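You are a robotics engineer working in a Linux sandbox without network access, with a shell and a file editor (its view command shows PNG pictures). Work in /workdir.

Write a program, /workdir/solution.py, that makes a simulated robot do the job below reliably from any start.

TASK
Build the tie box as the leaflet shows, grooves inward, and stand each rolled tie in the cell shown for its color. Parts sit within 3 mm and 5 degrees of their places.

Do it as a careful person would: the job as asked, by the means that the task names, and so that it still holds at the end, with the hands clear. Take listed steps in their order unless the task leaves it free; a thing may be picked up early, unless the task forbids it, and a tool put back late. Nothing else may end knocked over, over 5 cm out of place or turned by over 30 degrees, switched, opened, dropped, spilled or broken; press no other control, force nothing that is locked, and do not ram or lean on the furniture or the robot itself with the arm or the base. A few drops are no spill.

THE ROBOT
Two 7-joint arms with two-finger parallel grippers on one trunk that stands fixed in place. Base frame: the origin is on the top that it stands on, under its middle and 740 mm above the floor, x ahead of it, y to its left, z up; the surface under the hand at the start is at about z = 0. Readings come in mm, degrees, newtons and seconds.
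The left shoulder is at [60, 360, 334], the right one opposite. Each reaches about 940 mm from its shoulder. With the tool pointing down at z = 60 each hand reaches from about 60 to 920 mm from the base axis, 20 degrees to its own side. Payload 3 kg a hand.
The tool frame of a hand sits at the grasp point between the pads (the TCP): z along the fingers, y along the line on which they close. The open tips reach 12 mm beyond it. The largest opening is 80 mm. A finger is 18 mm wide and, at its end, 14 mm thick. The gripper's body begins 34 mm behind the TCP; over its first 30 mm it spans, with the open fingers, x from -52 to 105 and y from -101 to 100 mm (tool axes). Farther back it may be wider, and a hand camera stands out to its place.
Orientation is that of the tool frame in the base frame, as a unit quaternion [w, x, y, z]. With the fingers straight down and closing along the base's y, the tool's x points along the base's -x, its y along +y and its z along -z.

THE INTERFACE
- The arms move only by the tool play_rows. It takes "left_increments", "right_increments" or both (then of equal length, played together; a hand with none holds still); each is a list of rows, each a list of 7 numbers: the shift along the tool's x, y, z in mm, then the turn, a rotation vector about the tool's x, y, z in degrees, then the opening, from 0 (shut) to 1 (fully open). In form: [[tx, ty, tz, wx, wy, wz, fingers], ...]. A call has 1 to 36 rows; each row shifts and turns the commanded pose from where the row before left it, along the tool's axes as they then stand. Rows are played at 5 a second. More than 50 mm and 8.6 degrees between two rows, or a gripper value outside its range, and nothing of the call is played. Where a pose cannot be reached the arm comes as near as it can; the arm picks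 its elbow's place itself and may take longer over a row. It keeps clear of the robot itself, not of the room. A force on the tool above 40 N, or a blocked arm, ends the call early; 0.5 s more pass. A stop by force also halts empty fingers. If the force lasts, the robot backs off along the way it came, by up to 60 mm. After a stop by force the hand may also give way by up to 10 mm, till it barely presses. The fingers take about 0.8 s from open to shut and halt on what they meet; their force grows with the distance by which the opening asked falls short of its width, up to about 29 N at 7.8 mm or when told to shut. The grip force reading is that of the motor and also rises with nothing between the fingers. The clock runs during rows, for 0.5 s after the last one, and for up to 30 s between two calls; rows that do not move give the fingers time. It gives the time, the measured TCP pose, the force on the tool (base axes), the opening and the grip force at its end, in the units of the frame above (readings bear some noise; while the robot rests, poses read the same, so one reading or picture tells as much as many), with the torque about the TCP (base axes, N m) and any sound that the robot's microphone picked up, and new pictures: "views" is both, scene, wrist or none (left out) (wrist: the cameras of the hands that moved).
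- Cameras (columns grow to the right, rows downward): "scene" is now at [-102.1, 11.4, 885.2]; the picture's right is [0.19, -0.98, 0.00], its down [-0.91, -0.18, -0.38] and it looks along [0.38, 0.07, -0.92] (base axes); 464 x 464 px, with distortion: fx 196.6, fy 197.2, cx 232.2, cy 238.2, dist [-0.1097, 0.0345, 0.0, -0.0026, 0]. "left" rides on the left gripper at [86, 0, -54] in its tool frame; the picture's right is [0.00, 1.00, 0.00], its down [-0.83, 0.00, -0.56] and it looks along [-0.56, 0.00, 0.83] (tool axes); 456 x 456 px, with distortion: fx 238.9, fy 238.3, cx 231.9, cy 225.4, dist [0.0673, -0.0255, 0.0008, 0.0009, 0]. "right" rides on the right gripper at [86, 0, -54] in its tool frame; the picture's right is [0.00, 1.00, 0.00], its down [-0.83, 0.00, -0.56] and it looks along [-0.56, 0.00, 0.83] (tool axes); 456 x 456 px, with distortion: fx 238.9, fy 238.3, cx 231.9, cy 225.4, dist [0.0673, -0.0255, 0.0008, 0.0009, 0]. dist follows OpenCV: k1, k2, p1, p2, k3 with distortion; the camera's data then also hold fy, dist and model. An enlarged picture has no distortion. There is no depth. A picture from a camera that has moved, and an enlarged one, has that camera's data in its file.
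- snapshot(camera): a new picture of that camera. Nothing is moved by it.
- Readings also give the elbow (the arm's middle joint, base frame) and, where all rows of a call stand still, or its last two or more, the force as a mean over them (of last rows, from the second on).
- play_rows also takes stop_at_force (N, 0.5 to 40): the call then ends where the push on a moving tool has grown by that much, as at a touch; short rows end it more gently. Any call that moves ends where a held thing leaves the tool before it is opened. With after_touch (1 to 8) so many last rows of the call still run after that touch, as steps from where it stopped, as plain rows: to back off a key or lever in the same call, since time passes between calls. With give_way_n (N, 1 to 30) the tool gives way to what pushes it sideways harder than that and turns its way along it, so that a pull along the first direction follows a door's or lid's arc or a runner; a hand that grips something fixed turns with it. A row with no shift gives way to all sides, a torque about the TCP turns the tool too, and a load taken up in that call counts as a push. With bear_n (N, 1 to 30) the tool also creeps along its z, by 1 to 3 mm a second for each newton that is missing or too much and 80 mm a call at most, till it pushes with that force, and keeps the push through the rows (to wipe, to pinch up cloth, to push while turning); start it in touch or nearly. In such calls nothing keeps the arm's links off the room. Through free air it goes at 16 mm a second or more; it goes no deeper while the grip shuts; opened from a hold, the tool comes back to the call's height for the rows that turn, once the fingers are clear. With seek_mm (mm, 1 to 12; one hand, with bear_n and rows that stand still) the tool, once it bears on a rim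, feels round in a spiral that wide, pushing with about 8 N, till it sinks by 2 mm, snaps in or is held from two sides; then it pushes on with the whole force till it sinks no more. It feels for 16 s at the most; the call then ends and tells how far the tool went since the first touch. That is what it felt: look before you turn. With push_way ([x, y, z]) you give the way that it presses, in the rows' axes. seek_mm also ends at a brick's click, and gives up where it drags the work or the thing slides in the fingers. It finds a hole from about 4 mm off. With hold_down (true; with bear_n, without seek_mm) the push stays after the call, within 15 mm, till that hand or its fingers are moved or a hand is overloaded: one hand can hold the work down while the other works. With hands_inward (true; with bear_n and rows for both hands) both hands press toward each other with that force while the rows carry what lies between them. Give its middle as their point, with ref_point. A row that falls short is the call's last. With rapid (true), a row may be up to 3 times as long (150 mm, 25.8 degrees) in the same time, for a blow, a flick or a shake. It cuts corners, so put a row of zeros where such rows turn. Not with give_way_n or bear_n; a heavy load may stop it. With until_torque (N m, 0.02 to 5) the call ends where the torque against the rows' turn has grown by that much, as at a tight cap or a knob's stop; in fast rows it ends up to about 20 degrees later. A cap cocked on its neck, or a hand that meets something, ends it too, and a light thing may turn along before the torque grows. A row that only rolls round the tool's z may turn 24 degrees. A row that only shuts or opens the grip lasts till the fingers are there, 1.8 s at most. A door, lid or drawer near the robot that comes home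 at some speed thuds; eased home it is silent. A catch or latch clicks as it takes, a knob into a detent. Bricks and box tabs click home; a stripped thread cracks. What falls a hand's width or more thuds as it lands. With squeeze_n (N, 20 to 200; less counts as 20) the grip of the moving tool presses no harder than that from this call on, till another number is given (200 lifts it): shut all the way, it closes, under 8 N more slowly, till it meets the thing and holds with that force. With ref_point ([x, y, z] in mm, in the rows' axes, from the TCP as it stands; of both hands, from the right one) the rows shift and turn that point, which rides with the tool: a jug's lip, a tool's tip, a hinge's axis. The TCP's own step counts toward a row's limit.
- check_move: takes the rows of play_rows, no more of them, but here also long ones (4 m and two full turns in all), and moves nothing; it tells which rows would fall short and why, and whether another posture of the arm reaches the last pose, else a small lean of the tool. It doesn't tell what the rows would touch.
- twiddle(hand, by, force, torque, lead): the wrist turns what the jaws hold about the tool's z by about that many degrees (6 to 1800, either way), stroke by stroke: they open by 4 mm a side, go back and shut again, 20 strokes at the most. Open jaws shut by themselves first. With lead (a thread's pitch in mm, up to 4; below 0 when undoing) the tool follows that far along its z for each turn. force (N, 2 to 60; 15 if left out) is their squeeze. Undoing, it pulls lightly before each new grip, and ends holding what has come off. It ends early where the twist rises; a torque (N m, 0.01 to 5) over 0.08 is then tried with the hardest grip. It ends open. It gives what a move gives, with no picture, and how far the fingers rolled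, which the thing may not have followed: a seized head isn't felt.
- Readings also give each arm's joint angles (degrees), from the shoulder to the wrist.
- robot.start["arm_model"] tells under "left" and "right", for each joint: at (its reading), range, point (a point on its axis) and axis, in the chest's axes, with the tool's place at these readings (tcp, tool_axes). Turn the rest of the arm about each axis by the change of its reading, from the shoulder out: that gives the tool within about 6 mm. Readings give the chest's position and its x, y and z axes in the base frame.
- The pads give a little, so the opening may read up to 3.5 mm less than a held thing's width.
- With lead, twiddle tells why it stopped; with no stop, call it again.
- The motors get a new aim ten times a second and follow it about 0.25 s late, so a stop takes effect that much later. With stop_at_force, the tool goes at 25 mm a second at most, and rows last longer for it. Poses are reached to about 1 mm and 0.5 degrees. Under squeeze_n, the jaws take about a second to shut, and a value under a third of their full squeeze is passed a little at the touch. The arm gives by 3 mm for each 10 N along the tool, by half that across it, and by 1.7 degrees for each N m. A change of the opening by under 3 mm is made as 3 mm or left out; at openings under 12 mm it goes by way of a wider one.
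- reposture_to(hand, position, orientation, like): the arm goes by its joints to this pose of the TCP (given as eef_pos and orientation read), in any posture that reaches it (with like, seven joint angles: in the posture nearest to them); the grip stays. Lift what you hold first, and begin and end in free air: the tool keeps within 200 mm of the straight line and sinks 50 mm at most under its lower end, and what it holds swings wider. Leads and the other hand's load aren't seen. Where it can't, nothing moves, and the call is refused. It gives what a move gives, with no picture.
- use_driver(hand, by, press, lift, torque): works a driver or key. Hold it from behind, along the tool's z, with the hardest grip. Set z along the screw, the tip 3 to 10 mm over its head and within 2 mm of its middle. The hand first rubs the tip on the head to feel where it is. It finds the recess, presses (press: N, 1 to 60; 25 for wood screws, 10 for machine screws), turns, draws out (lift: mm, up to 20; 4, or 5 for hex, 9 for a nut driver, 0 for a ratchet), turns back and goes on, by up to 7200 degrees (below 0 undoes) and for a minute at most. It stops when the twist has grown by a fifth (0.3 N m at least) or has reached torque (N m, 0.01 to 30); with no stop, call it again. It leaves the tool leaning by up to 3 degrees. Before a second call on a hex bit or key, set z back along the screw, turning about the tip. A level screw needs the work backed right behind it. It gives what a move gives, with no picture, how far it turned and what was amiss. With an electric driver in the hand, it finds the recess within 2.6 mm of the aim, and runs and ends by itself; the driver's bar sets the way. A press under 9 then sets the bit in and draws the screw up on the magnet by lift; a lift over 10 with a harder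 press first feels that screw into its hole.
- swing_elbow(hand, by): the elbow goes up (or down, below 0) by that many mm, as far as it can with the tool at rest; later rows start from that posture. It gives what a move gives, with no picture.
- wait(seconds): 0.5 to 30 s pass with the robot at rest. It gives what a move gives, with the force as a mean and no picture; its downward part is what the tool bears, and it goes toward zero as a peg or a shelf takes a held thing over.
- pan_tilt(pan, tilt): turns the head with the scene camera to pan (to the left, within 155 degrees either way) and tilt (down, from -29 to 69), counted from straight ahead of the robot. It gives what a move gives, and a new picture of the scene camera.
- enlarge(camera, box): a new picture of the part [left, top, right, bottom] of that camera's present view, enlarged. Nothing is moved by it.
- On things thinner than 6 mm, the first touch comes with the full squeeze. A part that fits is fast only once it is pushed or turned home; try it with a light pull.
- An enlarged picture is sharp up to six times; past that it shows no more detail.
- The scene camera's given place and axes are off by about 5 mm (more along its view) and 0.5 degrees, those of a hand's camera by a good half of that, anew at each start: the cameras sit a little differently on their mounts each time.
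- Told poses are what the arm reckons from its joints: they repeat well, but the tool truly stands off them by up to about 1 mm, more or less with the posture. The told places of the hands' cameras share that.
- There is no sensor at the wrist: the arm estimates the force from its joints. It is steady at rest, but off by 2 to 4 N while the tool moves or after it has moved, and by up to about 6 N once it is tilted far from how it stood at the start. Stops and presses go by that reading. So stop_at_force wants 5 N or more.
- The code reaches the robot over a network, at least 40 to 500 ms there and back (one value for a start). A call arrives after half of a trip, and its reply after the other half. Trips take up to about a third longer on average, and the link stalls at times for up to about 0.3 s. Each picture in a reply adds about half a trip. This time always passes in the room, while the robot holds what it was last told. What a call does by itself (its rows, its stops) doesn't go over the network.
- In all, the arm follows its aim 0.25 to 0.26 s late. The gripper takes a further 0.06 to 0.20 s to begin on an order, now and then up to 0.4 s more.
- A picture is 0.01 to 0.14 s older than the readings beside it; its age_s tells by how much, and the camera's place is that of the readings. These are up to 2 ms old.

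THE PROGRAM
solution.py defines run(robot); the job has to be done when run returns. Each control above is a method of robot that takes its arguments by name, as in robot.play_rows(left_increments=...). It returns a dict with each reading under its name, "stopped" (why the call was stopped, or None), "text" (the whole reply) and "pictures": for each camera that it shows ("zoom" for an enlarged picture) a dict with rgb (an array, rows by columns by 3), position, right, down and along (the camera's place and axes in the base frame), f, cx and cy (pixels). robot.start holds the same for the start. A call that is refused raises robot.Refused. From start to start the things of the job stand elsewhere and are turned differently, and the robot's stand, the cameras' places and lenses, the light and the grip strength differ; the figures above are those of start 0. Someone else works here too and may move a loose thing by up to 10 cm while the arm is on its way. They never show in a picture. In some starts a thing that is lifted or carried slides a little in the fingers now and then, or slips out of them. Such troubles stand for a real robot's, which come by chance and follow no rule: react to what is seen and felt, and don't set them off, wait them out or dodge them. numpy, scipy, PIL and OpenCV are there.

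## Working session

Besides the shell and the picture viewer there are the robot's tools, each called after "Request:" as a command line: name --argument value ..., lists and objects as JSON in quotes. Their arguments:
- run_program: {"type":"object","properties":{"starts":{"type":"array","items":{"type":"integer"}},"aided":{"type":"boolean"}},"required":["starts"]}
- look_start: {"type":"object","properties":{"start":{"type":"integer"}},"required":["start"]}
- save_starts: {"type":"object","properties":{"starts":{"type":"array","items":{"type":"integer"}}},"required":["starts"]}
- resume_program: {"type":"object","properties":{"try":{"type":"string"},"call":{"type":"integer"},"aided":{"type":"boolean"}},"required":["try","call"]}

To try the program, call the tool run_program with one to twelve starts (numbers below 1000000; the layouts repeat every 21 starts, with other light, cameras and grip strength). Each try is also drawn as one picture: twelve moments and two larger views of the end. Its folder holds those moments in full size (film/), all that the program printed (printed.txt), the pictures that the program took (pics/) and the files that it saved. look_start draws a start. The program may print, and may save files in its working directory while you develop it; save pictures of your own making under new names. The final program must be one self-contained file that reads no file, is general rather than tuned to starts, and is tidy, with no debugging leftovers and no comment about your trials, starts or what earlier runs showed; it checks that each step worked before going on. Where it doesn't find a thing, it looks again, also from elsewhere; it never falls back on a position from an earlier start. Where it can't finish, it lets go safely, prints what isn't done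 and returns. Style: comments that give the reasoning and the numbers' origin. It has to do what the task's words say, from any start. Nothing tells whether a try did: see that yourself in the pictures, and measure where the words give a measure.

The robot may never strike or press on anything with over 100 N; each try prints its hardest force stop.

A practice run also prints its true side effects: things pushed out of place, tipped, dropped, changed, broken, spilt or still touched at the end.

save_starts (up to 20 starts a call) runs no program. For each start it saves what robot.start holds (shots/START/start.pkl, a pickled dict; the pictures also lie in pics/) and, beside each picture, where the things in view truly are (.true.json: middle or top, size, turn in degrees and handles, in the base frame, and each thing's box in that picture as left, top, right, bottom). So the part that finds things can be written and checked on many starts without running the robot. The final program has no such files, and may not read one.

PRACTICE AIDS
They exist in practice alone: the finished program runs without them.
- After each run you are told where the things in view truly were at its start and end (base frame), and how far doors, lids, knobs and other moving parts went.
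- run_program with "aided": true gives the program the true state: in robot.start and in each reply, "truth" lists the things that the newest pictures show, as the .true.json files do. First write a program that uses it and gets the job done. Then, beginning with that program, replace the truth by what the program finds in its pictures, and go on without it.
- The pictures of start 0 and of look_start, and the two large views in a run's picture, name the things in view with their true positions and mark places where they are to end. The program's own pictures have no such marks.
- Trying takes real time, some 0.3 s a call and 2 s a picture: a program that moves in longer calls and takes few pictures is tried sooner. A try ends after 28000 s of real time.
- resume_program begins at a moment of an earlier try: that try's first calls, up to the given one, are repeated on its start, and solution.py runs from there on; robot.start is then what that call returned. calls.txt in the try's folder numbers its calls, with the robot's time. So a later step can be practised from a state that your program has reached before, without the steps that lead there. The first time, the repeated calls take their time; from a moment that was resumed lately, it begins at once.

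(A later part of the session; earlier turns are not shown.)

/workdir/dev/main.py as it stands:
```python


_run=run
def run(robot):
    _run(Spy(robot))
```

```bash
cd /workdir && cat tmp/dry.sh && cat final.sh && cat build.sh && wc -l src/*
```

```text
#!/bin/sh
# tmp/dry.sh P SEED : all layouts on two cores
cd /workdir; export OMP_NUM_THREADS=1
python dev/dry.py $1 $2 0 2 4 6 8 10 12 14 16 18 > tmp/d0.txt 2>&1 &
python dev/dry.py $1 $2 1 3 5 7 9 11 13 15 17 19 > tmp/d1.txt 2>&1; wait
cat tmp/d0.txt tmp/d1.txt | sort -n | cut -c1-250
#!/bin/sh
cd /workdir && cat src/*.py | grep -v '#D$' > solution.py && python -m py_compile solution.py && cp solution.py tmp/final_solution.py
#!/bin/sh
# usage: build.sh [tail files...]  (default: all of src)
cd /workdir && cat src/*.py "$@" > solution.py
cat src/*.py > dev/lib.py
   131 src/a_head.py
   354 src/b_arm.py
   206 src/c_hand.py
   177 src/d_things.py
   386 src/e_vision.py
   190 src/f_plan.py
   371 src/g_look.py
   375 src/h_build.py
   480 src/i_job.py
  2670 total
```

```bash
cd /workdir && cat src/i_job.py
```

```text
# ---------------------------------------------------------------------------------------------- making room

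STANDING = [np.eye(3)]


def lying(shape):
    """The quarter turns that lay a part on its side."""
    return [rot(axis, angle) for axis in ((0,) if shape.long else (0, 1)) for angle in (90, -90)]


class Mover(Builder):
    """Moves things on the table: out of the hands' way, or back on their feet."""

    def free_poses(self, hand, shape, turns):
        """Poses on the bare table after one of these turns, at six spots with room that the hand reaches well, and the other one too."""
        spots, yaws = lattice(range(200, 600, 20), range(-560, 561, 20), [15]), np.arange(0, 360, 30)
        points = spots[:, None, None] + rot(2, yaws)[:, None, :, 0] * np.linspace(-1, 1, 7)[:, None] * shape.half[0] * shape.long
        bare = CELL * cv2.distanceTransform(self.bare.astype(np.uint8), cv2.DIST_L2, 3)
        room = np.min([solid.distance(points) for solid in self.solids()] + [look_up(bare, points)], 0).min(-1)
        own, other = (norm(spots[:, :2] - h.arm.shoulder[:2]) for h in (hand, self.other(hand)))
        merit = np.minimum(room.max(1), 95) - .1 * np.abs(own - 470) - .05 * other - np.maximum(own - 760, 0)
        merit -= 150 * sum(norm(spots[:, :2] - spot) < 165 for spot in self.kept_free)
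        merit[(room.max(1) < 45) | (norm(spots[:, :2]) < 230) | (np.minimum(own, other) < 270)] = -np.inf
        poses = []
        for _ in range(6):
            best = merit.argmax()
            poses += [upright(*spots[best, :2], 0, yaw) @ shape.resting(R)
                      for yaw in yaws[(room[best] >= 45) & np.isfinite(merit[best])] for R in turns]
            merit[norm(spots - spots[best]) < 70] = -np.inf
        return poses

    def ways_to_rest(self, hand, shape, grip, poses, but=()):
        """Yields how the hand can leave a part at these poses: (cost, posture, tool pose above, the part's pose)."""
        space = self.space(hand, span(shape, grip) + LET_GO, but)
        for pose in poses:
            way = space.way_down(raised(pose, 3) @ grip, 60)
            if way[1] is not None:
                yield *way, pose

    def set_down(self, hand, goal=None):
        """Stands the held part on the table, so that it can be carried on to `goal` well, or lays it where it can be stood up."""
        def cost_of_going_on(pose):
            there = Thing(thing.name, shape, pose)
            return self.plan_lift(there).cost if there.fallen else 0 if goal is None else self.plan(there, [goal])[0].cost

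        thing, shape, grip = hand.held, hand.held.shape, inv(hand.gripped)
        for turns in STANDING, lying(shape):
            ways = sorted(self.ways_to_rest(hand, shape, grip, self.free_poses(hand, shape, turns)), key=lambda way: way[0])
            if ways:
                break
        else:
            raise Trouble(f'no room to put the {thing.name} down')
        _, posture, above, pose = min(ways[:24:2], key=lambda way: way[0] + min(cost_of_going_on(way[3]), 1e3))
        log('===== set down', thing.name, hand.name, pose[:2, 3], yaw_of(pose), 'tilt %.0f' % tilt_of(pose))  #D
        self.travel(hand, posture)
        lift = (above - pose @ grip)[:3, 3]
        if not shape.round:
            self.find_load(hand, self.shoot(hand), 6) or self.find_load(hand, self.shoot(hand), 15)
        grasp = pose @ inv(hand.in_hand)
        hand.move(raised(grasp, 14), stop_at_force=12)
        hand.move(raised(grasp, -6), step=2, stop_at_force=8)
        log('down', (hand.pose @ hand.in_hand - pose)[:3, 3], hand.force)  #D
        self.let_go(hand, frame((hand.pose - grasp)[:3, 3] * (1, 1, 0)) @ pose, lift)
        self.confirm(hand, thing)

    def plan_handover(self, giver):
        """How the other hand can take a board by its faces from one that holds it by its edges.

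        Both lean toward each other.  Returns the giver's posture, the taker's grip, and its posture and pose before it closes in.
        """
        taker, shape, held = self.other(giver), giver.held.shape, inv(giver.gripped)
        along = held[0, 3] - np.copysign(HANDS_APART, held[0, 3])
        grips = turned(frame((along, 0, shape.height - 10), FINGERS_DOWN), (0, 180))
        space, options = self.space(giver, giver.width, load=load_spheres(shape, giver.gripped)), []
        for x, z, yaw, roll in itertools.product((350, 450, 550), (180, 270), range(0, 360, 30), (30, 45, 60)):
            pose = frame((x, 0, z), rot(2, yaw) @ rot(0, -roll * np.sign(held[1, 2])))
            if space.hand_gap(pose @ held) > 30:
                options += [(cost + z / 10 + abs(roll - 45) / 2, q, pose) for cost, q in space.best_postures(pose @ held, 1)]
        best = np.inf, None
        for cost, q, pose in sorted(options, key=lambda option: option[0]):
            for grip in grips * int(cost + 30 < best[0]):
                more, *way = self.space(taker, HANDOVER_OPENING, other=giver.spheres(q)).way_down(pose @ grip, 40)
                best = min(best, (cost + more, q, grip, *way), key=lambda option: option[0])
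        if best[1] is None:
            raise Trouble(f'cannot hand the {giver.held.name} over')
        log('===== hand over', giver.name, round(best[0]), best[1], best[3], best[4][:3, 3])  #D
        return best[1:]

    def hand_over(self, giver):
        """Passes a board that is held by its edges, and so cannot be stood up, to the other hand."""
        taker, thing, shape = self.other(giver), giver.held, giver.held.shape
        q, grip, posture, _ = self.plan_handover(giver)
        self.travel(giver, q)
        self.find_load(giver, self.shoot(giver), 6)
        taker.grip(HANDOVER_OPENING)
        self.go(taker, posture)
        pictures, pose = [self.shoot(hand) for hand in self.hands], giver.pose @ giver.in_hand
        pose, share, _ = fit(pictures, shape, pose, (2, 2, 2, 1, 1, 3), [])
        log('  handed %.2f %d' % (share, _), difference(giver.pose @ giver.in_hand, pose))  #D
        if share < .5 or not self.close_on(taker, pose @ grip @ frame((0, 0, -50)), pose @ grip, shape.thickness):
            raise Trouble(f'the {taker.name} hand does not get hold of the {thing.name}')
        giver.held = None
        taker.hold(thing, between_pads(shape, inv(taker.pose) @ pose), shape.thickness)
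        giver.grip(giver.span + 14)
        giver.move(giver.aim @ frame((0, 0, -45)))
        return taker

    def plan_lift(self, thing, but=()):
        """The best way to take a part in order to stand it on the table, or else to lay it there."""
        shape, best = thing.shape, Move()
        space_for = functools.cache(lambda hand, width: self.space(hand, width, [thing, *but]))
        standing = functools.cache(lambda hand: self.free_poses(hand, shape, STANDING))
        for (cost, grip), hand in itertools.product(sorted(grips(shape) + rescue_grips(shape), key=lambda grip: grip[0]), self.hands):
            if cost + 5 < best.cost and not (thing in self.racked() and abs(grip[2, 1]) > .1):    # a slot lets no board swing
                more, *way, source = best_way(space_for(hand, round(opening(shape, grip))), shape, thing.pose, grip, best.cost - cost)
                if cost + more < best.cost and not by_edges(shape, grip):
                    more += 0 if any(self.ways_to_rest(hand, shape, grip, standing(hand), [thing])) else 150
                if cost + more < best.cost:
                    best = Move(cost + more, hand, grip, source, pick=way)
        return best

    @staticmethod
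    def pushes(thing):
        """Yields the ways to move a part with the shut fingers: (direction, whether from on top, [(cost, tool pose)]).

        They push from behind along one of its own axes.  What lies flat they can also press on and draw along,
        since the pads hold better than the table does.
        """
        shape, middle = thing.shape, thing.pose @ thing.shape.middle
        turns = [(abs(lean), rot(2, yaw) @ FINGERS_DOWN @ rot(1, lean)) for yaw in range(0, 360, 90) for lean in (0, -15, 15, 30, 60)]
        for axis, sign in itertools.product(np.flatnonzero(np.abs(middle[2, :3]) < .6), (1, -1)):
            back = middle[:3, 3] - sign * shape.half[axis] * middle[:3, axis]
            ahead = upright(*back[:2], 0, np.degrees(np.arctan2(*sign * middle[1::-1, axis])))
            # The shut fingers reach 10 mm along the tool's x and 15 mm or more along its y; they come down 6 mm behind the part.
            yield ahead[:3, 0], False, [
                (lean + up / 2 + wide / 2, ahead @ frame((-6 - wide, 0, max(back[2] - 12 + up, 1.7) + 12 + min(lean, 30) / 12), R))
                for lean, R in turns for up in (0, 8) for wide in (10, 15, 25)]
        if thing.fallen and not shape.round:
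            top = raised(level(middle, middle[2, 3]), np.min(shape.half / (np.abs(middle[2, :3]) + 1e-9)))
            starts = [(lean, same @ frame((0, 0, 12 + min(lean, 30) / 12), R)) for lean, R in turns for same in turned(top, (0, 45))]
            for same in turned(top, range(0, 360, 30)):
                yield same[:3, 0], True, starts

    def plan_shove(self, thing, but=(), anyhow=False):
        """How to push a part to where a hand can take it, or else `anyhow` toward the open.

        Returns the hand, the tool pose to start from, the way down to it, the shift, and whether it is done from on top; or None.
        """
        shape, space = thing.shape, self.space(self.hands[0], 0, [thing, *but])
        inner = lattice(*[np.linspace(2 - half, half - 2, int(half / 4) + 2) for half in shape.half])
        inner = inner[shape.hull[0].distance(apply(shape.middle, inner)) < -1.9]

        def depth(pose):    # of the part in other things
            return -space.gap(apply(pose @ shape.middle, inner), np.zeros(len(inner)), space.things + space.body + space.arm.foot())

        def room(shift):    # at the height of the gripper's body, which reaches 101 mm to each side
            solids = self.solids(thing, *but) + space.body + space.arm.foot()
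            return min(130, *(solid.distance(np.r_[thing.spot + shift[:2], 50]) for solid in solids))

        options = []
        for way, on_top, starts in self.pushes(thing):
            for distance in range(10, 231, 10):
                shift = way * distance
                starts = list(itertools.compress(starts, space.hand_gap(frame(shift) @ [start for _, start in starts]) > 1))
                if not starts or depth(frame(shift) @ thing.pose) > max(depth(thing.pose), 0) + 1:
                    break
                if distance in (30, 60, 100, 150, 230):
                    options.append((distance / 5 - room(shift), starts, shift, on_top))
        for _, starts, shift, on_top in sorted(options, key=lambda option: option[0])[:16]:
            pose = frame(shift) @ thing.pose
            flat = at_rest(shape, pose, np.inf)
            there = Thing(thing.name, shape, flat if depth(flat) < 0 else pose)
            hand, start, way = self.approach(starts, 0, [thing, *but] if on_top else but, onward=stages(frame(), frame(shift)))
            if hand and (anyhow or self.plan_lift(there, [thing, *but]).hand):
                return hand, start, way, shift, on_top
        return None

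    def shove(self, thing, anyhow=False):
        """Pushes a part that no hand can take to a better place; False if that is not possible either."""
        plan = self.plan_shove(thing, (), anyhow)
        log('===== shove', thing.name, plan and (plan[0].name, plan[1][:3, 3], plan[1][:3, 2], plan[3:]))  #D
        if not plan:
            return False
        hand, start, (posture, above), shift, on_top = plan
        hand.grip(0)
        self.travel(hand, posture)
        hand.move(above)
        hand.trim(.5)
        touched, before = not hand.move(raised(start, -2.5), stop_at_force=8), hand.pose
        if on_top:
            hand.bear_down(frame(shift) @ hand.aim)
        elif before[2, 3] < start[2, 3] + 3:    # a board is thin, so the tips stay just over the table that they have felt
            hand.move(raised(hand.aim, 1.5 * touched))
            hand.move(frame(shift * (1 + 6 / norm(shift))) @ hand.aim, stop_at_force=12)
            hand.move(frame(-4 * shift / norm(shift)) @ hand.pose)
        log('  shoved', (hand.pose - before)[:3, 3], hand.force, bool(hand.stopped))  #D
        thing.pose = frame((hand.pose - before)[:3, 3] * (1, 1, 0)) @ thing.pose
        self.forget(thing)
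        hand.move(frame((above - start)[:3, 3]) @ hand.pose)
        return True

    def set_aside(self, thing, goal=None):
        """Moves a part to a free spot; False if no hand can take it."""
        move = self.plan_lift(thing)
        log('===== set aside', thing.name, move.hand and (move.hand.name, round(move.cost), move.grip[:3, 3], move.grip[:3, 2]))  #D
        if move.hand and self.take(thing, move):
            self.set_down(self.hand_over(move.hand) if by_edges(thing.shape, move.grip) else move.hand, goal)
        return bool(move.hand)

    def make_room(self, things, spots, possible):
        """Sets aside one of the things near the spots, if `possible(some things)` says that it helps to be rid of them."""
        self.kept_free, gone = self.kept_free + spots, []
        for thing in sorted(things, key=lambda thing: norm(thing.spot - np.array(spots)).min())[:5]:
            others = [other for other in things if other is not thing]
            if not possible(gone + [thing]):
                gone.append(thing)
            elif self.set_aside(thing) or self.make_room(others, [thing.spot], lambda but: self.plan_lift(thing, but).hand):
                return True
        return False

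    def clear_away(self, part, goal=None):
        """Gets a part out to a free spot, or does what comes first for that."""
        if self.set_aside(part, goal):
            return
        others = [thing for thing in self.spare() if thing is not part]
        helped = (self.make_room(others, [part.spot], lambda but: self.plan_lift(part, but).hand) or self.shove(part)
                  or self.make_room(others, [part.spot], lambda but: self.plan_shove(part, but)) or self.shove(part, anyhow=True))
        if part in self.things and 6 < tilt_of(part.pose) % 90 < 84:    # what it leaned on may be gone, or it was measured wrongly
            self.forget(part)
        if not helped:
            raise Trouble(f'cannot reach the {part.name}')

    def plan_slide(self):
        """The peg and the shift that draw the base away from the arms' feet, if a peg stands too near one for the hands.

        It is pulled nearly along the diagonal through that peg, so that it trails without turning.
        """
        def crowding(pose):    # about the cost of planning a post onto the worst peg, and the back wall in before the leaflet
            feet = np.array([hand.arm.shoulder[:2] for hand in self.hands] + [(0, 0)])
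            grippers = apply(pose, ring([(0, -PEG[1]), (0, PEG[1]), (PEG[0], 0), (-PEG[0], 0)], [110]))
            return (max(215 - norm(apply(pose, ring(PEGS, [0]))[:, None, :2] - feet).min(), 0) ** 2 / 30
                    + max(115 - self.leaflet.solids[0].distance(grippers).min(), 0) ** 2 / 5)

        fixed = [thing for thing in self.things if thing is not self.base and thing not in self.loose()]
        best = crowding(self.base.pose) - 10, None, None
        for peg, angle, distance in itertools.product(ring(PEGS, [0]), (0, -12, 12, -24, 24), (30, 42, 60, 80, 100, 130, 160)):
            shift = distance * rot(2, angle) @ self.base.pose[:3, :3] @ peg / norm(peg)
            cost = crowding(frame(shift) @ self.base.pose) + .2 * distance + .2 * abs(angle) + 30 * (distance > 45)
            if cost < best[0] and not self.in_the_way(shift, fixed):
                best = min(best, (cost + 15 * len(self.in_the_way(shift, self.loose())), peg, shift), key=lambda option: option[0])
        return best[1:]

    def in_the_way(self, shift, things):
        """Those of the things that the base would come near if it slid by the shift."""
        points = apply(self.base.pose, lattice(np.linspace(-127, 127, 27), np.linspace(-91, 91, 19), [10]))
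        points = np.vstack([points + share * shift for share in (.33, .67, 1)])
        return [thing for thing in things if min(solid.distance(points).min() for solid in thing.solids) < 9]

    def slide_base(self):
        """Draws the base out by a peg if the hands need more room, or clears its way; False if there is nothing to do."""
        def plan_pull(but=()):
            space, onward = self.space(self.hands[0], 20, [self.base, *but]), stages(frame(), frame(shift))
            grasps = [(lean, self.base.pose @ frame(peg + (0, 0, FLOOR + 15 + lean / 8), rot(2, yaw) @ FINGERS_DOWN @ rot(1, lean)))
                      for lean in (0, 15, 30) for yaw in range(0, 360, 90)]
            grasps = [(cost, grasp) for cost, grasp in grasps if space.hand_gap(onward[1:] @ grasp).min() > 3]
            return self.approach(grasps, 20, [self.base, *but], onward=onward)

        peg, shift = self.plan_slide()
        if peg is None:
            return False
        log('===== slide', peg, shift)  #D
        self.kept_free = list(apply(frame(shift) @ self.base.pose, ring(PEGS, [0]))[:, :2])
        if self.in_the_way(shift, self.loose()):
            return any(self.set_aside(thing) or self.shove(thing) for thing in self.in_the_way(shift, self.loose()))
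        hand, grasp, (posture, above) = plan_pull()
        if hand is None:
            return self.make_room(self.loose(), [(apply(self.base.pose, peg) + shift / 2)[:2]], lambda but: plan_pull(but)[0])
        hand.grip(20)
        self.travel(hand, posture)
        before = self.base.pose
        if not self.find_box(self.shoot(hand), 6):
            raise Trouble('lost sight of the base')
        grasp, above = (level(self.base.pose) @ inv(before) @ pose for pose in (grasp, above))
        if self.close_on(hand, above, grasp, 8):
            hand.move(frame(shift) @ grasp, stop_at_force=18)
            self.put_base(level(hand.pose @ inv(grasp) @ self.base.pose))
            hand.grip(20)
            hand.move(frame((above - grasp)[:3, 3]) @ hand.aim)
        self.inspect()
        return True

    def plan_rack_shift(self):
        """A pose of the rack in which the hands get at all its boards, if they do not now; else None.

        It stays within 42 mm and 22 degrees of where the rack stood, since the task allows 50 mm and 30 degrees.
        """
        def cost_of_taking(board, pose):    # and of putting it back
            there = Thing(board.name, board.shape, pose @ inv(self.rack.pose) @ board.pose)
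            return self.plan(there, [there.pose], [self.rack] + self.spare())[0].cost

        def allowed(pose):
            off, points = difference(self.rack_home, pose), apply(pose, RACK.edges[:, 0])
            solids = self.solids(self.rack, *self.racked()) + self.hands[0].arm.foot() + self.hands[1].arm.foot()
            return norm(off[:3]) < 42 and norm(off[3:]) < 22 and min(solid.distance(points).min() for solid in solids) > 9

        boards = [board for board in self.racked() if np.isinf(cost_of_taking(board, self.rack.pose))]
        # It moves square to the boards, since they would slide along their slots.
        poses = [self.rack.pose @ upright(0, 0, 0, turn / 2) @ upright(0, shift, 0, turn / 2)
                 for shift in range(-40, 41, 20) for turn in range(-20, 21, 10) if boards]
        cost, pose = min([(max(cost_of_taking(board, pose) for board in boards), pose) for pose in filter(allowed, poses)],
                         key=lambda option: option[0], default=(np.inf, None))
        return pose if cost < np.inf else None

    def shift_rack(self):
        """Draws and turns the rack a little by one of its boards if it stands too near an arm's foot; False if it does not."""
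        pose, boards = self.plan_rack_shift(), self.racked()
        if pose is None:
            return False
        width, onward = max(board.shape.thickness for board in boards) + 7, stages(self.rack.pose, pose)
        grasps = [(cost, board.pose @ grip) for board in boards for cost, grip in grips(board.shape)]
        hand, grasp, (posture, above) = self.approach(grasps, width, boards, onward=onward)
        log('===== shift rack', difference(self.rack.pose, pose), hand and (hand.name, grasp[:3, 3], posture))  #D
        if hand is None:
            return False
        hand.grip(width)
        self.travel(hand, posture)
        before = self.rack.pose
        if self.find_rack(self.shoot(hand), 4, 1):
            grasp, above = self.rack.pose @ inv(before) @ [grasp, above]
            handle = min(boards, key=lambda board: board.solids[0].distance(grasp[:3, 3]))
            if self.close_on(hand, above, grasp, handle.shape.thickness):
                hand.move(*onward @ grasp, step=6, stop_at_force=18)
                self.put_rack(level(hand.pose @ inv(grasp) @ self.rack.pose))
                hand.grip(width)
                hand.move(frame((above - grasp)[:3, 3]) @ hand.aim)
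        if not self.look_at_rack():
            self.search_rack()
        return True


# ---------------------------------------------------------------------------------------------- the job

class Job(Mover):
    """Works through the leaflet's steps, and tries again after a mishap."""

    def __init__(self, robot):
        super().__init__(robot)
        self.steps = list(STEPS)    # those for the ties are added once the leaflet is read
        self.goal = None            # where the part in hand is bound for
        self.mishaps = Trouble, robot.Refused, ValueError    # the last comes from a fit or a choice that has nothing to go by

    def open_steps(self):
        """The steps that are not done yet, each with its free places."""
        def free(name, place):
            return not any(thing.name == name and norm((thing.place - place)[:3, 3]) < 1 for thing in self.seated())

        steps = [(name, [place for place in places if free(name, place)]) for name, places in self.steps]
        return [(name, places) for name, places in steps if places]

    def adopt(self):
        """Counts a part as built in if it has dropped into a place of its own, and checks it there."""
        for thing, (name, places) in itertools.product(self.spare(), self.open_steps()):
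            for place in places * (thing.name == name):
                seat, rough = inv(self.base.pose) @ thing.pose, 4 if thing.shape.round else 1
                place = most_like(thing.shape, place, seat)
                off = difference(place, seat)
                if norm(off[:3]) < 2.5 * rough and norm(off[3:]) < 8 * rough:
                    thing.place, thing.seat = place, place @ frame((*off[:2], 0))
                    log('===== adopt', name, off)  #D
                    return self.inspect()

    def fill(self, parts, places):
        """Puts one of the parts into one of the places, or makes room for that."""
        moves = [self.plan(thing, [self.base.pose @ place for place in places]) for thing in parts]
        costs = np.minimum([[move.cost for move in row] for row in moves], 1e4)
        i, j = min(zip(*linear_sum_assignment(costs)), key=lambda pair: costs[pair])
        part, move, self.goal = parts[i], moves[i][j], self.base.pose @ places[j]
        if move.hand is None:
            others = [thing for thing in self.loose() if thing is not part]
            if not self.make_room(others, [part.spot, self.goal[:2, 3]], lambda but: self.plan(part, [self.goal], but)[0].hand):
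                self.clear_away(part, self.goal)    # to where another grip is possible
            return
        log('=====', part.name, move.hand.name, round(move.cost), 'lean %.0f' % np.degrees(np.arcsin(move.grip[2, 0])), move.grip[:3, 3], places[j][:2, 3], move.pick[0].round(), move.place[0].round())  #D
        if self.take(part, move):
            seen, self.kept_free = self.insert(move.hand, move, places[j]), []
            if not seen or part.shape.long or part.shape is POST and len(places) == 1:    # the next board goes by these measures
                self.inspect()

    def advance(self):
        """Does the next thing that the box needs; False if it needs nothing more."""
        self.search_table()
        self.adopt()
        astray = [thing for thing in self.spare() if thing.fallen or self.base.solids[0].distance(np.r_[thing.spot, 9]) < 10]
        if not astray and len(self.spare()) in (len(TIES), 0):    # the box stands, or it is full
            self.tidy()
        if self.missing() or not self.open_steps():
            return bool(self.missing())
        name, places = self.open_steps()[0]
        if astray and (astray[0].name != name or tilt_of(astray[0].pose) > (6 if astray[0].shape.round else 50)):
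            self.clear_away(astray[0], self.base.pose @ places[0] if astray[0].name == name else None)
        elif astray or not (self.shift_rack() if name in BOARDS else not self.seated() and self.slide_base()):
            self.fill(astray[:1] or [thing for thing in self.spare() if thing.name == name], places)
        return True

    def free_hands(self):
        """Brings the hands up and clear, and puts down what they hold."""
        for hand in self.hands:
            hand.settle()
            if hand.has_lost_its_part():
                log('DROPPED', hand.held.name, hand.pose[:3, 3])  #D
                self.leads.append((2, (hand.pose @ hand.in_hand @ hand.held.shape.middle)[:2, 3]))
                hand.held = None
        for hand in self.hands:
            hand.aim, lift = hand.pose, (165 if hand.held else 125) - hand.pose[2, 3]
            if not (hand.held or hand.opening):
                hand.grip(hand.width + LET_GO)
            # Straight up, else back along the fingers; if there is no room for either, a route will lead out.
            for pose in [raised(hand.pose, lift), hand.pose @ frame((0, 0, -min(lift, 60)))] * int(lift > 0):
                with contextlib.suppress(Trouble):
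                    hand.move(pose, stop_at_force=15)
                    break
        for hand in self.hands:
            if hand.held:
                self.set_down(hand, self.goal)

    def persist(self, step, *repairs):
        """Does a step; if it goes wrong, does the repairs and tries again, fifteen times in all."""
        for attempt in range(15):
            try:
                for repair in repairs * bool(attempt):
                    repair()
                return step()
            except self.mishaps as trouble:
                log('TROUBLE', traceback.format_exc(-2))  #D
                print(f'{trouble}; looking again')
        raise Trouble('a step keeps failing')

    def prepare(self):
        self.persist(self.withdraw, self.free_hands)
        self.persist(self.survey, self.free_hands)
        colours = self.persist(self.read_leaflet, self.free_hands)
        self.steps += [(colour + ' tie', [cell]) for colour, cell in zip(colours, CELLS)]

    def build(self):
        counts = []
        while self.persist(self.advance, self.free_hands, self.follow_leads, self.inspect):
            counts.append(len(self.seated()))
            if len(counts) - np.argmax(counts) > 25:
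                raise Trouble('no part has gone in for a long time')
        self.persist(self.park, self.free_hands)

    def stand_down(self):
        """Leaves the hands empty and clear.  A part that has no free spot is lowered where it is, not dropped."""
        self.deadline = np.inf
        try:
            self.free_hands()
        except self.mishaps:
            for hand in self.hands:
                if hand.held:
                    hand.move(raised(hand.pose, -hand.pose[2, 3]), stop_at_force=8)
                    self.let_go(hand, hand.pose @ hand.in_hand, (0, 0, 80))
        self.park()


def run(robot):
    job = Job(robot)
    try:
        job.prepare()
        job.build()
        print('The box is built and each tie stands in its cell.')
    except Exception as trouble:    # whatever it is, the hands must not be left holding or touching anything
        log(traceback.format_exc())  #D
        undone = [f'{len(places)} x {name}' for name, places in job.open_steps()] + ['the ties'] * (len(job.steps) == len(STEPS))
        print(f'Giving up: {trouble}.  Not done: {", ".join(undone) or "the last check"}.')
        try:
            job.stand_down()
        except job.mishaps as trouble:
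            print(f'The arms stay where they are: {trouble}.')
```

```bash
cd /workdir && ./build.sh dev/log.py dev/main.py && timeout 570 tmp/dry.sh 0.15 1
```

```text
(no output)
```

```bash
cd /workdir && cat tmp/d0.txt tmp/d1.txt | sort -n | cut -c1-250; ps aux | grep dry | head; nproc; uptime
```

```text
0 FAIL no part has gone in for a long time | ===== set down purple tie left [ 340. -160.] 29.999999999999996 tilt 0 | drops 2 aside 51 slide 2 shove 0 trouble 0 sum 1 [] [' 24.65 -34.01   0.  '] 29s
1 ok | drops 3 aside 2 slide 1 shove 0 trouble 0 sum 1172 [111, 164, 120, 141] ['35.2  22.92  0.  '] 42s
2 ok | drops 2 aside 2 slide 1 shove 0 trouble 0 sum 893 [131] [' 32.61 -26.47   0.  '] 48s
3 ok | drops 4 aside 4 slide 1 shove 0 trouble 0 sum 905 [] [' 20.43 -21.96   0.  '] 52s
4 ok | drops 1 aside 1 slide 0 shove 0 trouble 0 sum 778 [] [] 29s
5 ok | drops 6 aside 7 slide 0 shove 1 trouble 2 sum 707 [] [] 60s
6 ok | drops 1 aside 1 slide 2 shove 0 trouble 0 sum 738 [] [' 36.71 -20.4    0.  '] 35s
7 ok | drops 2 aside 8 slide 6 shove 0 trouble 0 sum 901 [112] [' 21.56 -20.86   0.  '] 45s
8 ok | drops 6 aside 3 slide 1 shove 0 trouble 1 sum 708 [] [' 40.58 -10.82   0.  '] 50s
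9 FAIL a step keeps failing | cannot reach the purple tie; looking again | drops 3 aside 18 slide 0 shove 29 trouble 14 sum 534 [153] [] 53s
10 ok | drops 2 aside 1 slide 1 shove 0 trouble 0 sum 664 [] [' 32.61 -26.47   0.  '] 25s
11 ok | drops 3 aside 4 slide 1 shove 5 trouble 0 sum 915 [119] [' 31.73 -27.52   0.  '] 67s
12 ok | drops 4 aside 3 slide 0 shove 0 trouble 0 sum 1038 [185] [] 53s
13 ok | drops 3 aside 3 slide 1 shove 0 trouble 0 sum 845 [] [' 15.87 -25.46   0.  '] 53s
15 ok | drops 6 aside 3 slide 1 shove 1 trouble 0 sum 1121 [118, 129, 129] [' 30.18 -29.21   0.  '] 50s
17 ok | drops 3 aside 7 slide 0 shove 0 trouble 0 sum 693 [] [] 55s
19 ok | drops 4 aside 5 slide 0 shove 0 trouble 0 sum 935 [142] [] 42s
agent     6219  0.0  0.0   4320  2676 ?        S    02:22   0:00 grep dry
2
 02:22:00 up  5:12,  0 users,  load average: 1.22, 1.59, 1.12
```

```bash
cd /workdir && cat dev/dry.py
```

```text
"""Offline dry run of the planning with perfect sight: python dev/dry.py DROP_P SEED layouts.."""
import sys,time,pickle,builtins,traceback; sys.path.insert(0,'/workdir/dev')
OUT=[]
builtins.log=lambda *a: OUT.append(' '.join(map(str,a)))
builtins.traceback=traceback
from util import *; from truth import *; import lib; from lib import *
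lib.print=lambda *a: OUT.append(' '.join(map(str,a)))
L=pickle.load(open('/workdir/dev/layouts.pkl','rb'))
class Rb:
    class Refused(Exception): pass
    start=start(0)
def hmove(self,*poses,step=20,**o):
    line,at=[],self.pose
    for g in poses:
        v=difference(at,g); n=int(max(norm(v[:3])/25,norm(v[3:])/8))+1; line+=[at@motion(v*i/n) for i in range(1,n+1)]; at=g
    path=self.arm.follow(self.q,line); self.posture=None
    if not np.isfinite(path).all() or self.arm.slack(path).min()<0:
        path=[self.q]
        for T in line:
            q=self.arm.postures(T,1); q=q[np.argsort(norm(q-path[-1]))][:1]
            if not len(q) or np.abs(q[0]-path[-1]).max()>35:
                self.q=path[-1]; self.pose=self.aim=self.arm.tool(self.q)
                self.arm.refused=np.vstack([self.arm.refused,self.q]); raise Trouble('cannot go there (dry)')
            path.append(q[0])
    self.q=path[-1]; self.pose=self.aim=poses[-1]; return True
def hgrip(self,o): self.opening=float(np.clip(o,13,80)) if o else 0; self.width=self.opening
def hrep(self,q,depth=0):
    j=self.job; a=self.q; self.q=np.array(q); self.pose=self.aim=self.arm.tool(self.q); self.posture=None; j.travelled+=np.abs(a-q).max()
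    if self.held and self.doomed:
        self.doomed-=1
        if not self.doomed:
            self.q=a+(q-a)*j.rnd.random(); self.pose=self.aim=self.arm.tool(self.q); j.drop(self); raise Trouble('left the tool')
_hold=Hand.hold
def hhold(self,thing,pose,span):
    _hold(self,thing,pose,span); self.width=span; r=self.job.rnd; self.doomed=int(r.choice([1,1,1,2,2,3])) if r.random()<self.job.p else 0
Hand.move,Hand.grip,Hand.reposture,Hand.hold=hmove,hgrip,hrep,hhold
Hand.bear_down=lambda s,p,**o:s.move(p); Hand.settle=lambda s:None; Hand.trim=lambda s,x:None
lib.fit=lambda pics,shape,pose,*a,**k:(pose,1,1000)
class Dry(Job):
    def __init__(s,n,p=0,seed=0):
        super().__init__(Rb()); s.p,s.rnd,s.lost,s.travelled=p,np.random.default_rng(1000*seed+n),[],0
        for h in s.hands: h.job,h.doomed,h.q=s,0,h.rest; h.pose=h.aim=h.arm.tool(h.q); h.posture=h.rest
        for name,T in L[n]['things']:
            if seed: T=frame((*s.rnd.normal(0,1.5,2),0))@T
            if name=='can' and T[0,3]<500: continue
            t=Thing({'post':'corner post','can':'spray can'}.get(name,name+' tie'*(name in TIES)),dict(leaflet=LEAFLET,can=CAN,base=BASE,rack=RACK,post=POST,**TIES)[name],T); s.things.append(t)
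            if name in('leaflet','base','rack'): setattr(s,name,t)
            if name=='rack': s.rack_home=T; s.things+=[Thing(m,BOARDS[m],T@U) for m,U in RACKED]
        back,right=L[n]['back']-10,L[n]['right']
        s.on_table=((GRID>(back-810,right))&(GRID<(back,right+1400))).all(-1); s.bare=s.on_table
        s.room=[block((back,2000),(-2000,2000),(-100,1500)),block((-900,2000),(-2000,right-170),(-100,1500))]+OUT_OF_BOUNDS
        s.steps+=[(c+' tie',[T]) for c,T in zip(('green','purple','white','red','blue','yellow'),CELLS)]
        if seed:
            t=s.loose()[s.rnd.integers(len(s.loose()))]; s.things.remove(t); t.pose=s.scatter(t.shape,t.spot,np.eye(3),60,5); s.things.append(t)
    def scatter(s,shape,spot,R,spread,margin=0,yaw=None):
        inner=lattice(*[np.linspace(1-h,h-1,int(h/4)+2) for h in shape.half]); inner=apply(shape.middle,inner); inner=inner[shape.hull[0].distance(inner)<0]
        solids=s.solids()+MAST+s.hands[0].arm.foot()+s.hands[1].arm.foot()+s.room+[block((-220,220),(0,300),(0,100)).moved(s.leaflet.pose)]
        for k in range(3000):
            T=upright(*(spot+s.rnd.normal(0,spread+k/20,2)),0,s.rnd.uniform(0,360) if yaw is None else yaw+s.rnd.normal(0,15+k/30))@shape.resting(R); P=apply(T,inner)
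            if min(x.distance(P).min() for x in solids)>margin and look_up(s.on_table.astype(float),P).min()>.5: return T
    def drop(s,h):
        t=h.held; h.width=0; at=h.pose@h.in_hand; r=s.rnd.random(); ly=lying(t.shape)
        R=np.eye(3) if r<(.5 if t.shape.round else .25) else ly[s.rnd.integers(len(ly))]
        t.pose=s.scatter(t.shape,(at@t.shape.middle)[:2,3],R,15 if t.shape.long else 25,yaw=yaw_of(at) if t.shape.long else None); s.lost.append(t)
        log('LANDS',t.name,t.spot,'tilt %.0f yaw %.0f'%(tilt_of(t.pose),yaw_of(t.pose)))
    def shoot(s,*a): pass
    def take_stock(s,*a): pass
    confirm=look_at_rack=find_rack=find_load=find_box=review=lambda s,*a:True
    def inspect(s): s.go_and_see(apply(s.base.pose,ring(PEGS,(FLOOR,72))),270,[s.base]+s.seated())
    def tidy(s): s.inspect()
    def forget(s,t):
        s.things.remove(t); s.lost.append(t); T=at_rest(t.shape,t.pose,np.inf)
    def follow_leads(s):
        s.things+=s.lost; s.lost=[]
    search_table=follow_leads
    def close_on(s,hand,above,grasp,width): hand.move(above); hand.move(grasp); hand.opening=0; hand.width=width; return True
    def insert(s,hand,move,place):
        t,shape=hand.held,hand.held.shape; s.travel(hand,move.place[0]); place=most_like(shape,place,inv(s.base.pose)@move.target)
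        s.carry(hand,raised(place,rim_of(shape)+10),place); t.place=t.seat=place
        s.let_go(hand,s.base.pose@place,(move.place[1]-move.target@move.grip)[:3,3]); return True
if __name__=='__main__':
    p,seed=float(sys.argv[1]),int(sys.argv[2])
    for n in map(int,sys.argv[3:]):
        OUT.clear(); j=Dry(n,p,seed); t0=time.time()
        try: j.build(); res='ok'
        except Trouble as e: res='FAIL '+str(e)+' | '+([''] + [l for l in OUT if 'again' in l or '=====' in l])[-1][:90]
        open(f'/workdir/tmp/dry/{p}_{seed}_{n}.txt','w').write('\n'.join(OUT))
        if res!='ok':
            for h in j.hands: h.job=None
            pickle.dump(dict(things=[(t.name,t.pose,t.place,t.seat) for t in j.things],hands=[(h.q,h.width,h.held and h.held.name,h.in_hand,h.arm.refused) for h in j.hands]),open(f'/workdir/tmp/dry/{p}_{seed}_{n}.pkl','wb'))
        c=lambda w:sum(w in l for l in OUT)
        costs=[int(m[1]) for l in OUT if (m:=re.search(r'(?:left|right) (\d+) lean',l))]
        print(n,res,'| drops',c('LANDS'),'aside',c('= set aside'),'slide',c('= slide'),'shove',c('= shove'),'trouble',c('again')-c('LANDS'),'sum',sum(costs),[x for x in costs if x>110],[l.split(']')[1][2:] for l in OUT if '= slide' in l][-1:],f'{time.time()-t0:.0f}s',flush=True)
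```

```bash
cd /workdir && cat src/f_plan.py; grep -n "def make_room" -A 28 tmp/sol_043.py
```

```text
# ---------------------------------------------------------------------------------------------- planning

LET_GO = 6               # how much wider than a part the jaws open to leave it
HANDOVER_OPENING = 26    # leaves 8 mm to each side of a board that the other hand holds
HANDS_APART = 82         # along that board, which leaves 36 mm between the grippers


def turned(T, angles):
    return [T @ upright(0, 0, 0, angle) for angle in angles]


def same_poses(shape, pose):
    """The poses in which the part looks and serves the same as in this one."""
    if shape.round:
        return turned(pose, range(0, 360, 15))
    return turned(pose, (0, 180) if shape.half[1] < 3 else (0,))    # dividers have no inner side


def most_like(shape, pose, other):
    """The one of them that is turned most like the other pose."""
    return min(same_poses(shape, pose), key=lambda same: norm(difference(other, same)[3:]))


@functools.cache
def grips(shape):
    """Ways to hold a part, best first: (cost, pose of the tool in the part's frame).

    The hand may lean about the line on which it closes, so the pads still lie flat; that lets it reach beside
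    the mast and close to its own shoulder.  At a positive lean the camera's side is the higher one.
    """
    found = []
    for lean in 0, 10, 20, 30, 40, 50, -10, -18:
        cost = abs(lean) * (.8 if lean > 0 else 1.5) + max(lean - 30, 0)
        # A board creeps between the pads unless they lie on it with all their corners.
        height = shape.height - (10 if shape.long else 9 - 6 * np.sin(np.radians(abs(lean))))
        if shape.round:
            places = [(0, 0, 0)]
        elif shape is POST:
            places = [(0, 0, yaw) for yaw in range(0, 360, 90)]
        else:
            # A board's end is measured best straight below the camera, and has to be in its view.
            below = (rot(1, lean) @ CAMERA)[0]
            ends = np.arange(86, 30, -14)
            places = [(.4 * abs(end - below) + .5 * max(abs(shape.half[0] - end) - 20, 0), side * (end - shape.half[0]), 90 - 90 * side)
                      for end in np.r_[ends, ends[0] + 14] for side in (1, -1)
                      if (end * np.cos(np.radians(lean)) < CAMERA[0] + 1 if lean >= 0 else end < 80)]
        found += [(cost + more, frame((x, 0, height), rot(2, yaw) @ FINGERS_DOWN @ rot(1, lean))) for more, x, yaw in places]
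    return sorted((grip for grip in found if (shape.hull[0].distance(apply(grip[1], GRIPPER[:, :3])) > GRIPPER[:, 3]).all()),
                  key=lambda grip: grip[0])


def rescue_grips(shape):
    """More ways to hold a part, for one that has fallen.

    A board that leans is taken by its faces, askew if need be, and swings into line as the jaws shut.  One that lies
    is taken by its edges, where that leaves room for the other hand to take it over.
    A post or tie is taken from the side and turned about the line on which the jaws close.  The gripper clears the
    table at leans from -45 to 74 degrees, so one grip serves for a quarter turn; the last ones only lay it down anew.
    """
    if not shape.long:
        top = shape.height - 13
        return [(cost, frame((0, 0, height), rot(2, yaw) @ FINGERS_DOWN @ rot(1, lean)) @ frame((0, 0, -5 if shape is POST else -1)))
                for cost, lean, height in ((20, 68, top), (30, 62, top), (30, -40, top), (40, -45, top), (50, 74, top), (40, 45, top),
                                           (170, 90, shape.half[2]), (170, -90, shape.half[2]), (180, 90, 10), (180, -90, 10),
                                           (190, 115, 13), (190, 138, 13), (190, -112, 13))
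                for yaw in range(0, 360, 360 if shape.round else 90)]
    found, last = [], shape.half[0] - 12
    for x, yaw, lean in itertools.product(np.linspace(-last, last, round(last / 8)), (0, 180), (0, -15, 15, 30)):
        cost, R = 20 + abs(lean) + abs(x) / 5, rot(2, yaw) @ rot(1, lean)
        found += [(cost + abs(roll) + 3 * up, frame((x, 0, shape.height - 9 + up), rot(0, roll + 180) @ R))
                  for roll in (0, -25, 25) for up in (0, 11)]
        if HANDS_APART - abs(x) < last:
            found += [(cost + 30, frame((x, face * (13.7 + abs(lean) / 12 - shape.half[1]), shape.half[2]), rot(0, 90 * face) @ R))
                      for face in (1, -1)]
    return found


def span(shape, grip):
    """The part's width between the pads."""
    return 2 * np.abs(grip[:3, 1]).round() @ shape.half


def by_edges(shape, grip):
    return shape.long and span(shape, grip) > shape.thickness


def opening(shape, grip):
    """How far the jaws open to take a part; the boards stand too close in the rack for more."""
    askew = np.sqrt(max(1 - np.abs(grip[:3, 1]).max() ** 2, 0))
    return span(shape, grip) + (7 if span(shape, grip) < 10 else 14) + 26 * askew


def load_spheres(shape, pose):
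    """Spheres that hold a part at that pose."""
    radius = max(13, shape.half[1] * 1.25)
    xs = np.linspace(-1, 1, int(shape.half[0] / 10) + 1) * (shape.half[0] - 8) if shape.long else [0]
    centres = apply(pose, lattice(xs, [0], np.linspace(radius - 4, shape.height + 4 - radius, 3)))
    return np.c_[centres, np.full(len(centres), radius)]


def best_way(space, shape, pose, grip, limit, lift=None):
    """The best way down to a part at that pose, or at one that serves the same, followed by that pose."""
    lift = lift or (shape.height + 14 if shape.long else 55)    # a board has to clear the tops of the others
    best = np.inf, None, None, pose
    for same in same_poses(shape, pose):
        best = min(best, (*space.way_down(same @ grip, lift, min(limit, best[0])), same), key=lambda way: way[0])
    return best


class Move:
    """A plan to carry a part: the hand, its grip, the poses from and to, and the ways down to both."""

    def __init__(self, cost=np.inf, hand=None, grip=None, source=None, target=None, pick=None, place=None):
        self.cost, self.hand, self.grip, self.source, self.target = cost, hand, grip, source, target
        self.pick, self.place = pick, place


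class Table:
    """What stands where, and how the arms can get at it."""

    def __init__(self, hands):
        self.hands = hands
        self.things = []
        self.room = []         # the walls
        self.kept_free = []    # spots where a hand will need room, so that nothing should be put down near them

    def other(self, hand):
        return self.hands[1 - self.hands.index(hand)]

    def solids(self, *but):
        return [solid for thing in self.things if thing not in but for solid in thing.solids]

    def hiders(self, *but):
        """The same with what the hands hold."""
        return self.solids(*but) + [solid.moved(hand.pose @ hand.in_hand) for hand in self.hands
                                    if hand.held and hand.held not in but for solid in hand.held.shape.hull]

    def space(self, hand, width, but=(), load=None, other=None):
        """The space for one arm while the other stands at rest, or as the spheres `other` tell."""
        idle = self.other(hand)
        top = block((-300, 1000), (-1000, 1000), (-50, 0))
        return Space(hand.arm, self.hiders(hand.held, *but) + [top], MAST + idle.arm.preserve() + self.room,
                     idle.spheres(idle.rest) if other is None else other, width, load)

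    def plan(self, thing, targets, but=()):
        """The best move of the thing to each of the targets, as if the things `but` were not there."""
        shape, moves = thing.shape, [Move() for _ in targets]
        for hand in self.hands:
            for cost, grip in grips(shape):
                if cost + 5 >= max(move.cost for move in moves):
                    break
                taking, leaving = (self.space(hand, width, [thing, *but]) for width in (opening(shape, grip), span(shape, grip) + LET_GO))
                pick = best_way(taking, shape, thing.pose, grip, max(move.cost for move in moves) - cost)
                for i, target in enumerate(targets):
                    if cost + pick[0] + 5 < moves[i].cost:
                        place = best_way(leaving, shape, target, grip, moves[i].cost - cost - pick[0],
                                         92 if shape.round else 72 if shape.long else 55)
                        if cost + pick[0] + place[0] < moves[i].cost:
                            moves[i] = Move(cost + pick[0] + place[0], hand, grip, pick[3], place[3], pick[1:3], place[1:3])
        return moves

    def approach(self, grasps, width, but, lift=55, onward=np.eye(4)[None]):
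        """The easiest of the tool poses `grasps`, given as (cost, pose), from which the arm can follow the stages `onward`.

        Returns the hand (or None), the pose and the way down to it.
        """
        best = np.inf, None, None, (None, None)
        for hand in self.hands:
            space = self.space(hand, width, but)
            for cost, grasp in grasps:
                if cost + 5 < best[0]:
                    more, *way = space.way_down(grasp, lift, best[0] - cost)
                    if cost + more < best[0]:
                        path = hand.arm.follow(way[0], onward @ grasp)
                        if hand.arm.slack(path).min() > 0 and space.arm_gap(path).min() > ARM_GAP:
                            best = cost + more, hand, grasp, way
        return best[1:]


# The leaflet's steps 2 to 6: the places in the base's frame, all with the grooves inward.
STEPS = [
    ('corner post', [upright(x * PEG[0], y * PEG[1], FLOOR, yaw) for x, y, yaw in ((-1, -1, 0), (1, -1, 90), (1, 1, 180), (-1, 1, 270))]),
    ('long wall', [upright(0, -PEG[1], FLOOR, 0), upright(0, PEG[1], FLOOR, 180)]),
    ('short wall', [upright(PEG[0], 0, FLOOR, 90), upright(-PEG[0], 0, FLOOR, 270)]),
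    ('long divider', [upright(0, 0, FLOOR)]),
    ('cross divider', [upright(x * PITCH / 2, 0, FLOOR, 90) for x in (-1, 1)])]
# Steps 7 and 8: the back row of cells, then the front row.
CELLS = [upright(x * PITCH, y * PITCH / 2, FLOOR) for y in (1, -1) for x in (-1, 0, 1)]
2393:    def make_room(self, things, spots, possible):
2394-        """Sets aside one of the things near the spots, if `possible(some things)` says that it helps to be rid of them."""
2395-        nearest = sorted(things, key=lambda thing: norm(thing.spot - np.array(spots)).min())[:5]
2396-        self.kept_free += spots
2397-        for count in range(1, len(nearest) + 1):
2398-            if possible(nearest[:count]) and any(self.set_aside(thing) for thing in nearest[:count][::-1]):
2399-                return True
2400-        return False
2401-
2402-    def clear_away(self, part, goal=None):
2403-        """Gets a part out to a free spot, or does what comes first for that."""
2404-        others = [thing for thing in self.spare() if thing is not part]
2405-        if not (self.set_aside(part, goal) or self.make_room(others, [part.spot], lambda but: self.plan_lift(part, but).hand)
2406-                or self.shove(part) or self.make_room(others, [part.spot], lambda but: self.plan_shove(part, but))
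2407-                or self.shove(part, anyhow=True)):
2408-            raise Trouble(f'cannot reach the {part.name}')
2409-
2410-    def plan_slide(self):
2411-        """The peg and the shift that draw the base away from the arms' feet, if a peg stands too near one for the hands.
2412-
2413-        It is pulled nearly along the diagonal through that peg, so that it trails without turning.
2414-        """
2415-        def crowding(pose):    # about the cost of planning a post onto the worst peg, and the back wall in before the leaflet
2416-            feet = np.array([hand.arm.shoulder[:2] for hand in self.hands] + [(0, 0)])
2417-            grippers = apply(pose, ring([(0, -PEG[1]), (0, PEG[1]), (PEG[0], 0), (-PEG[0], 0)], [110]))
2418-            return (max(215 - norm(apply(pose, ring(PEGS, [0]))[:, None, :2] - feet).min(), 0) ** 2 / 30
2419-                    + max(115 - self.leaflet.solids[0].distance(grippers).min(), 0) ** 2 / 5)
2420-
2421-        fixed = [thing for thing in self.things if thing is not self.base and thing not in self.loose()]
```

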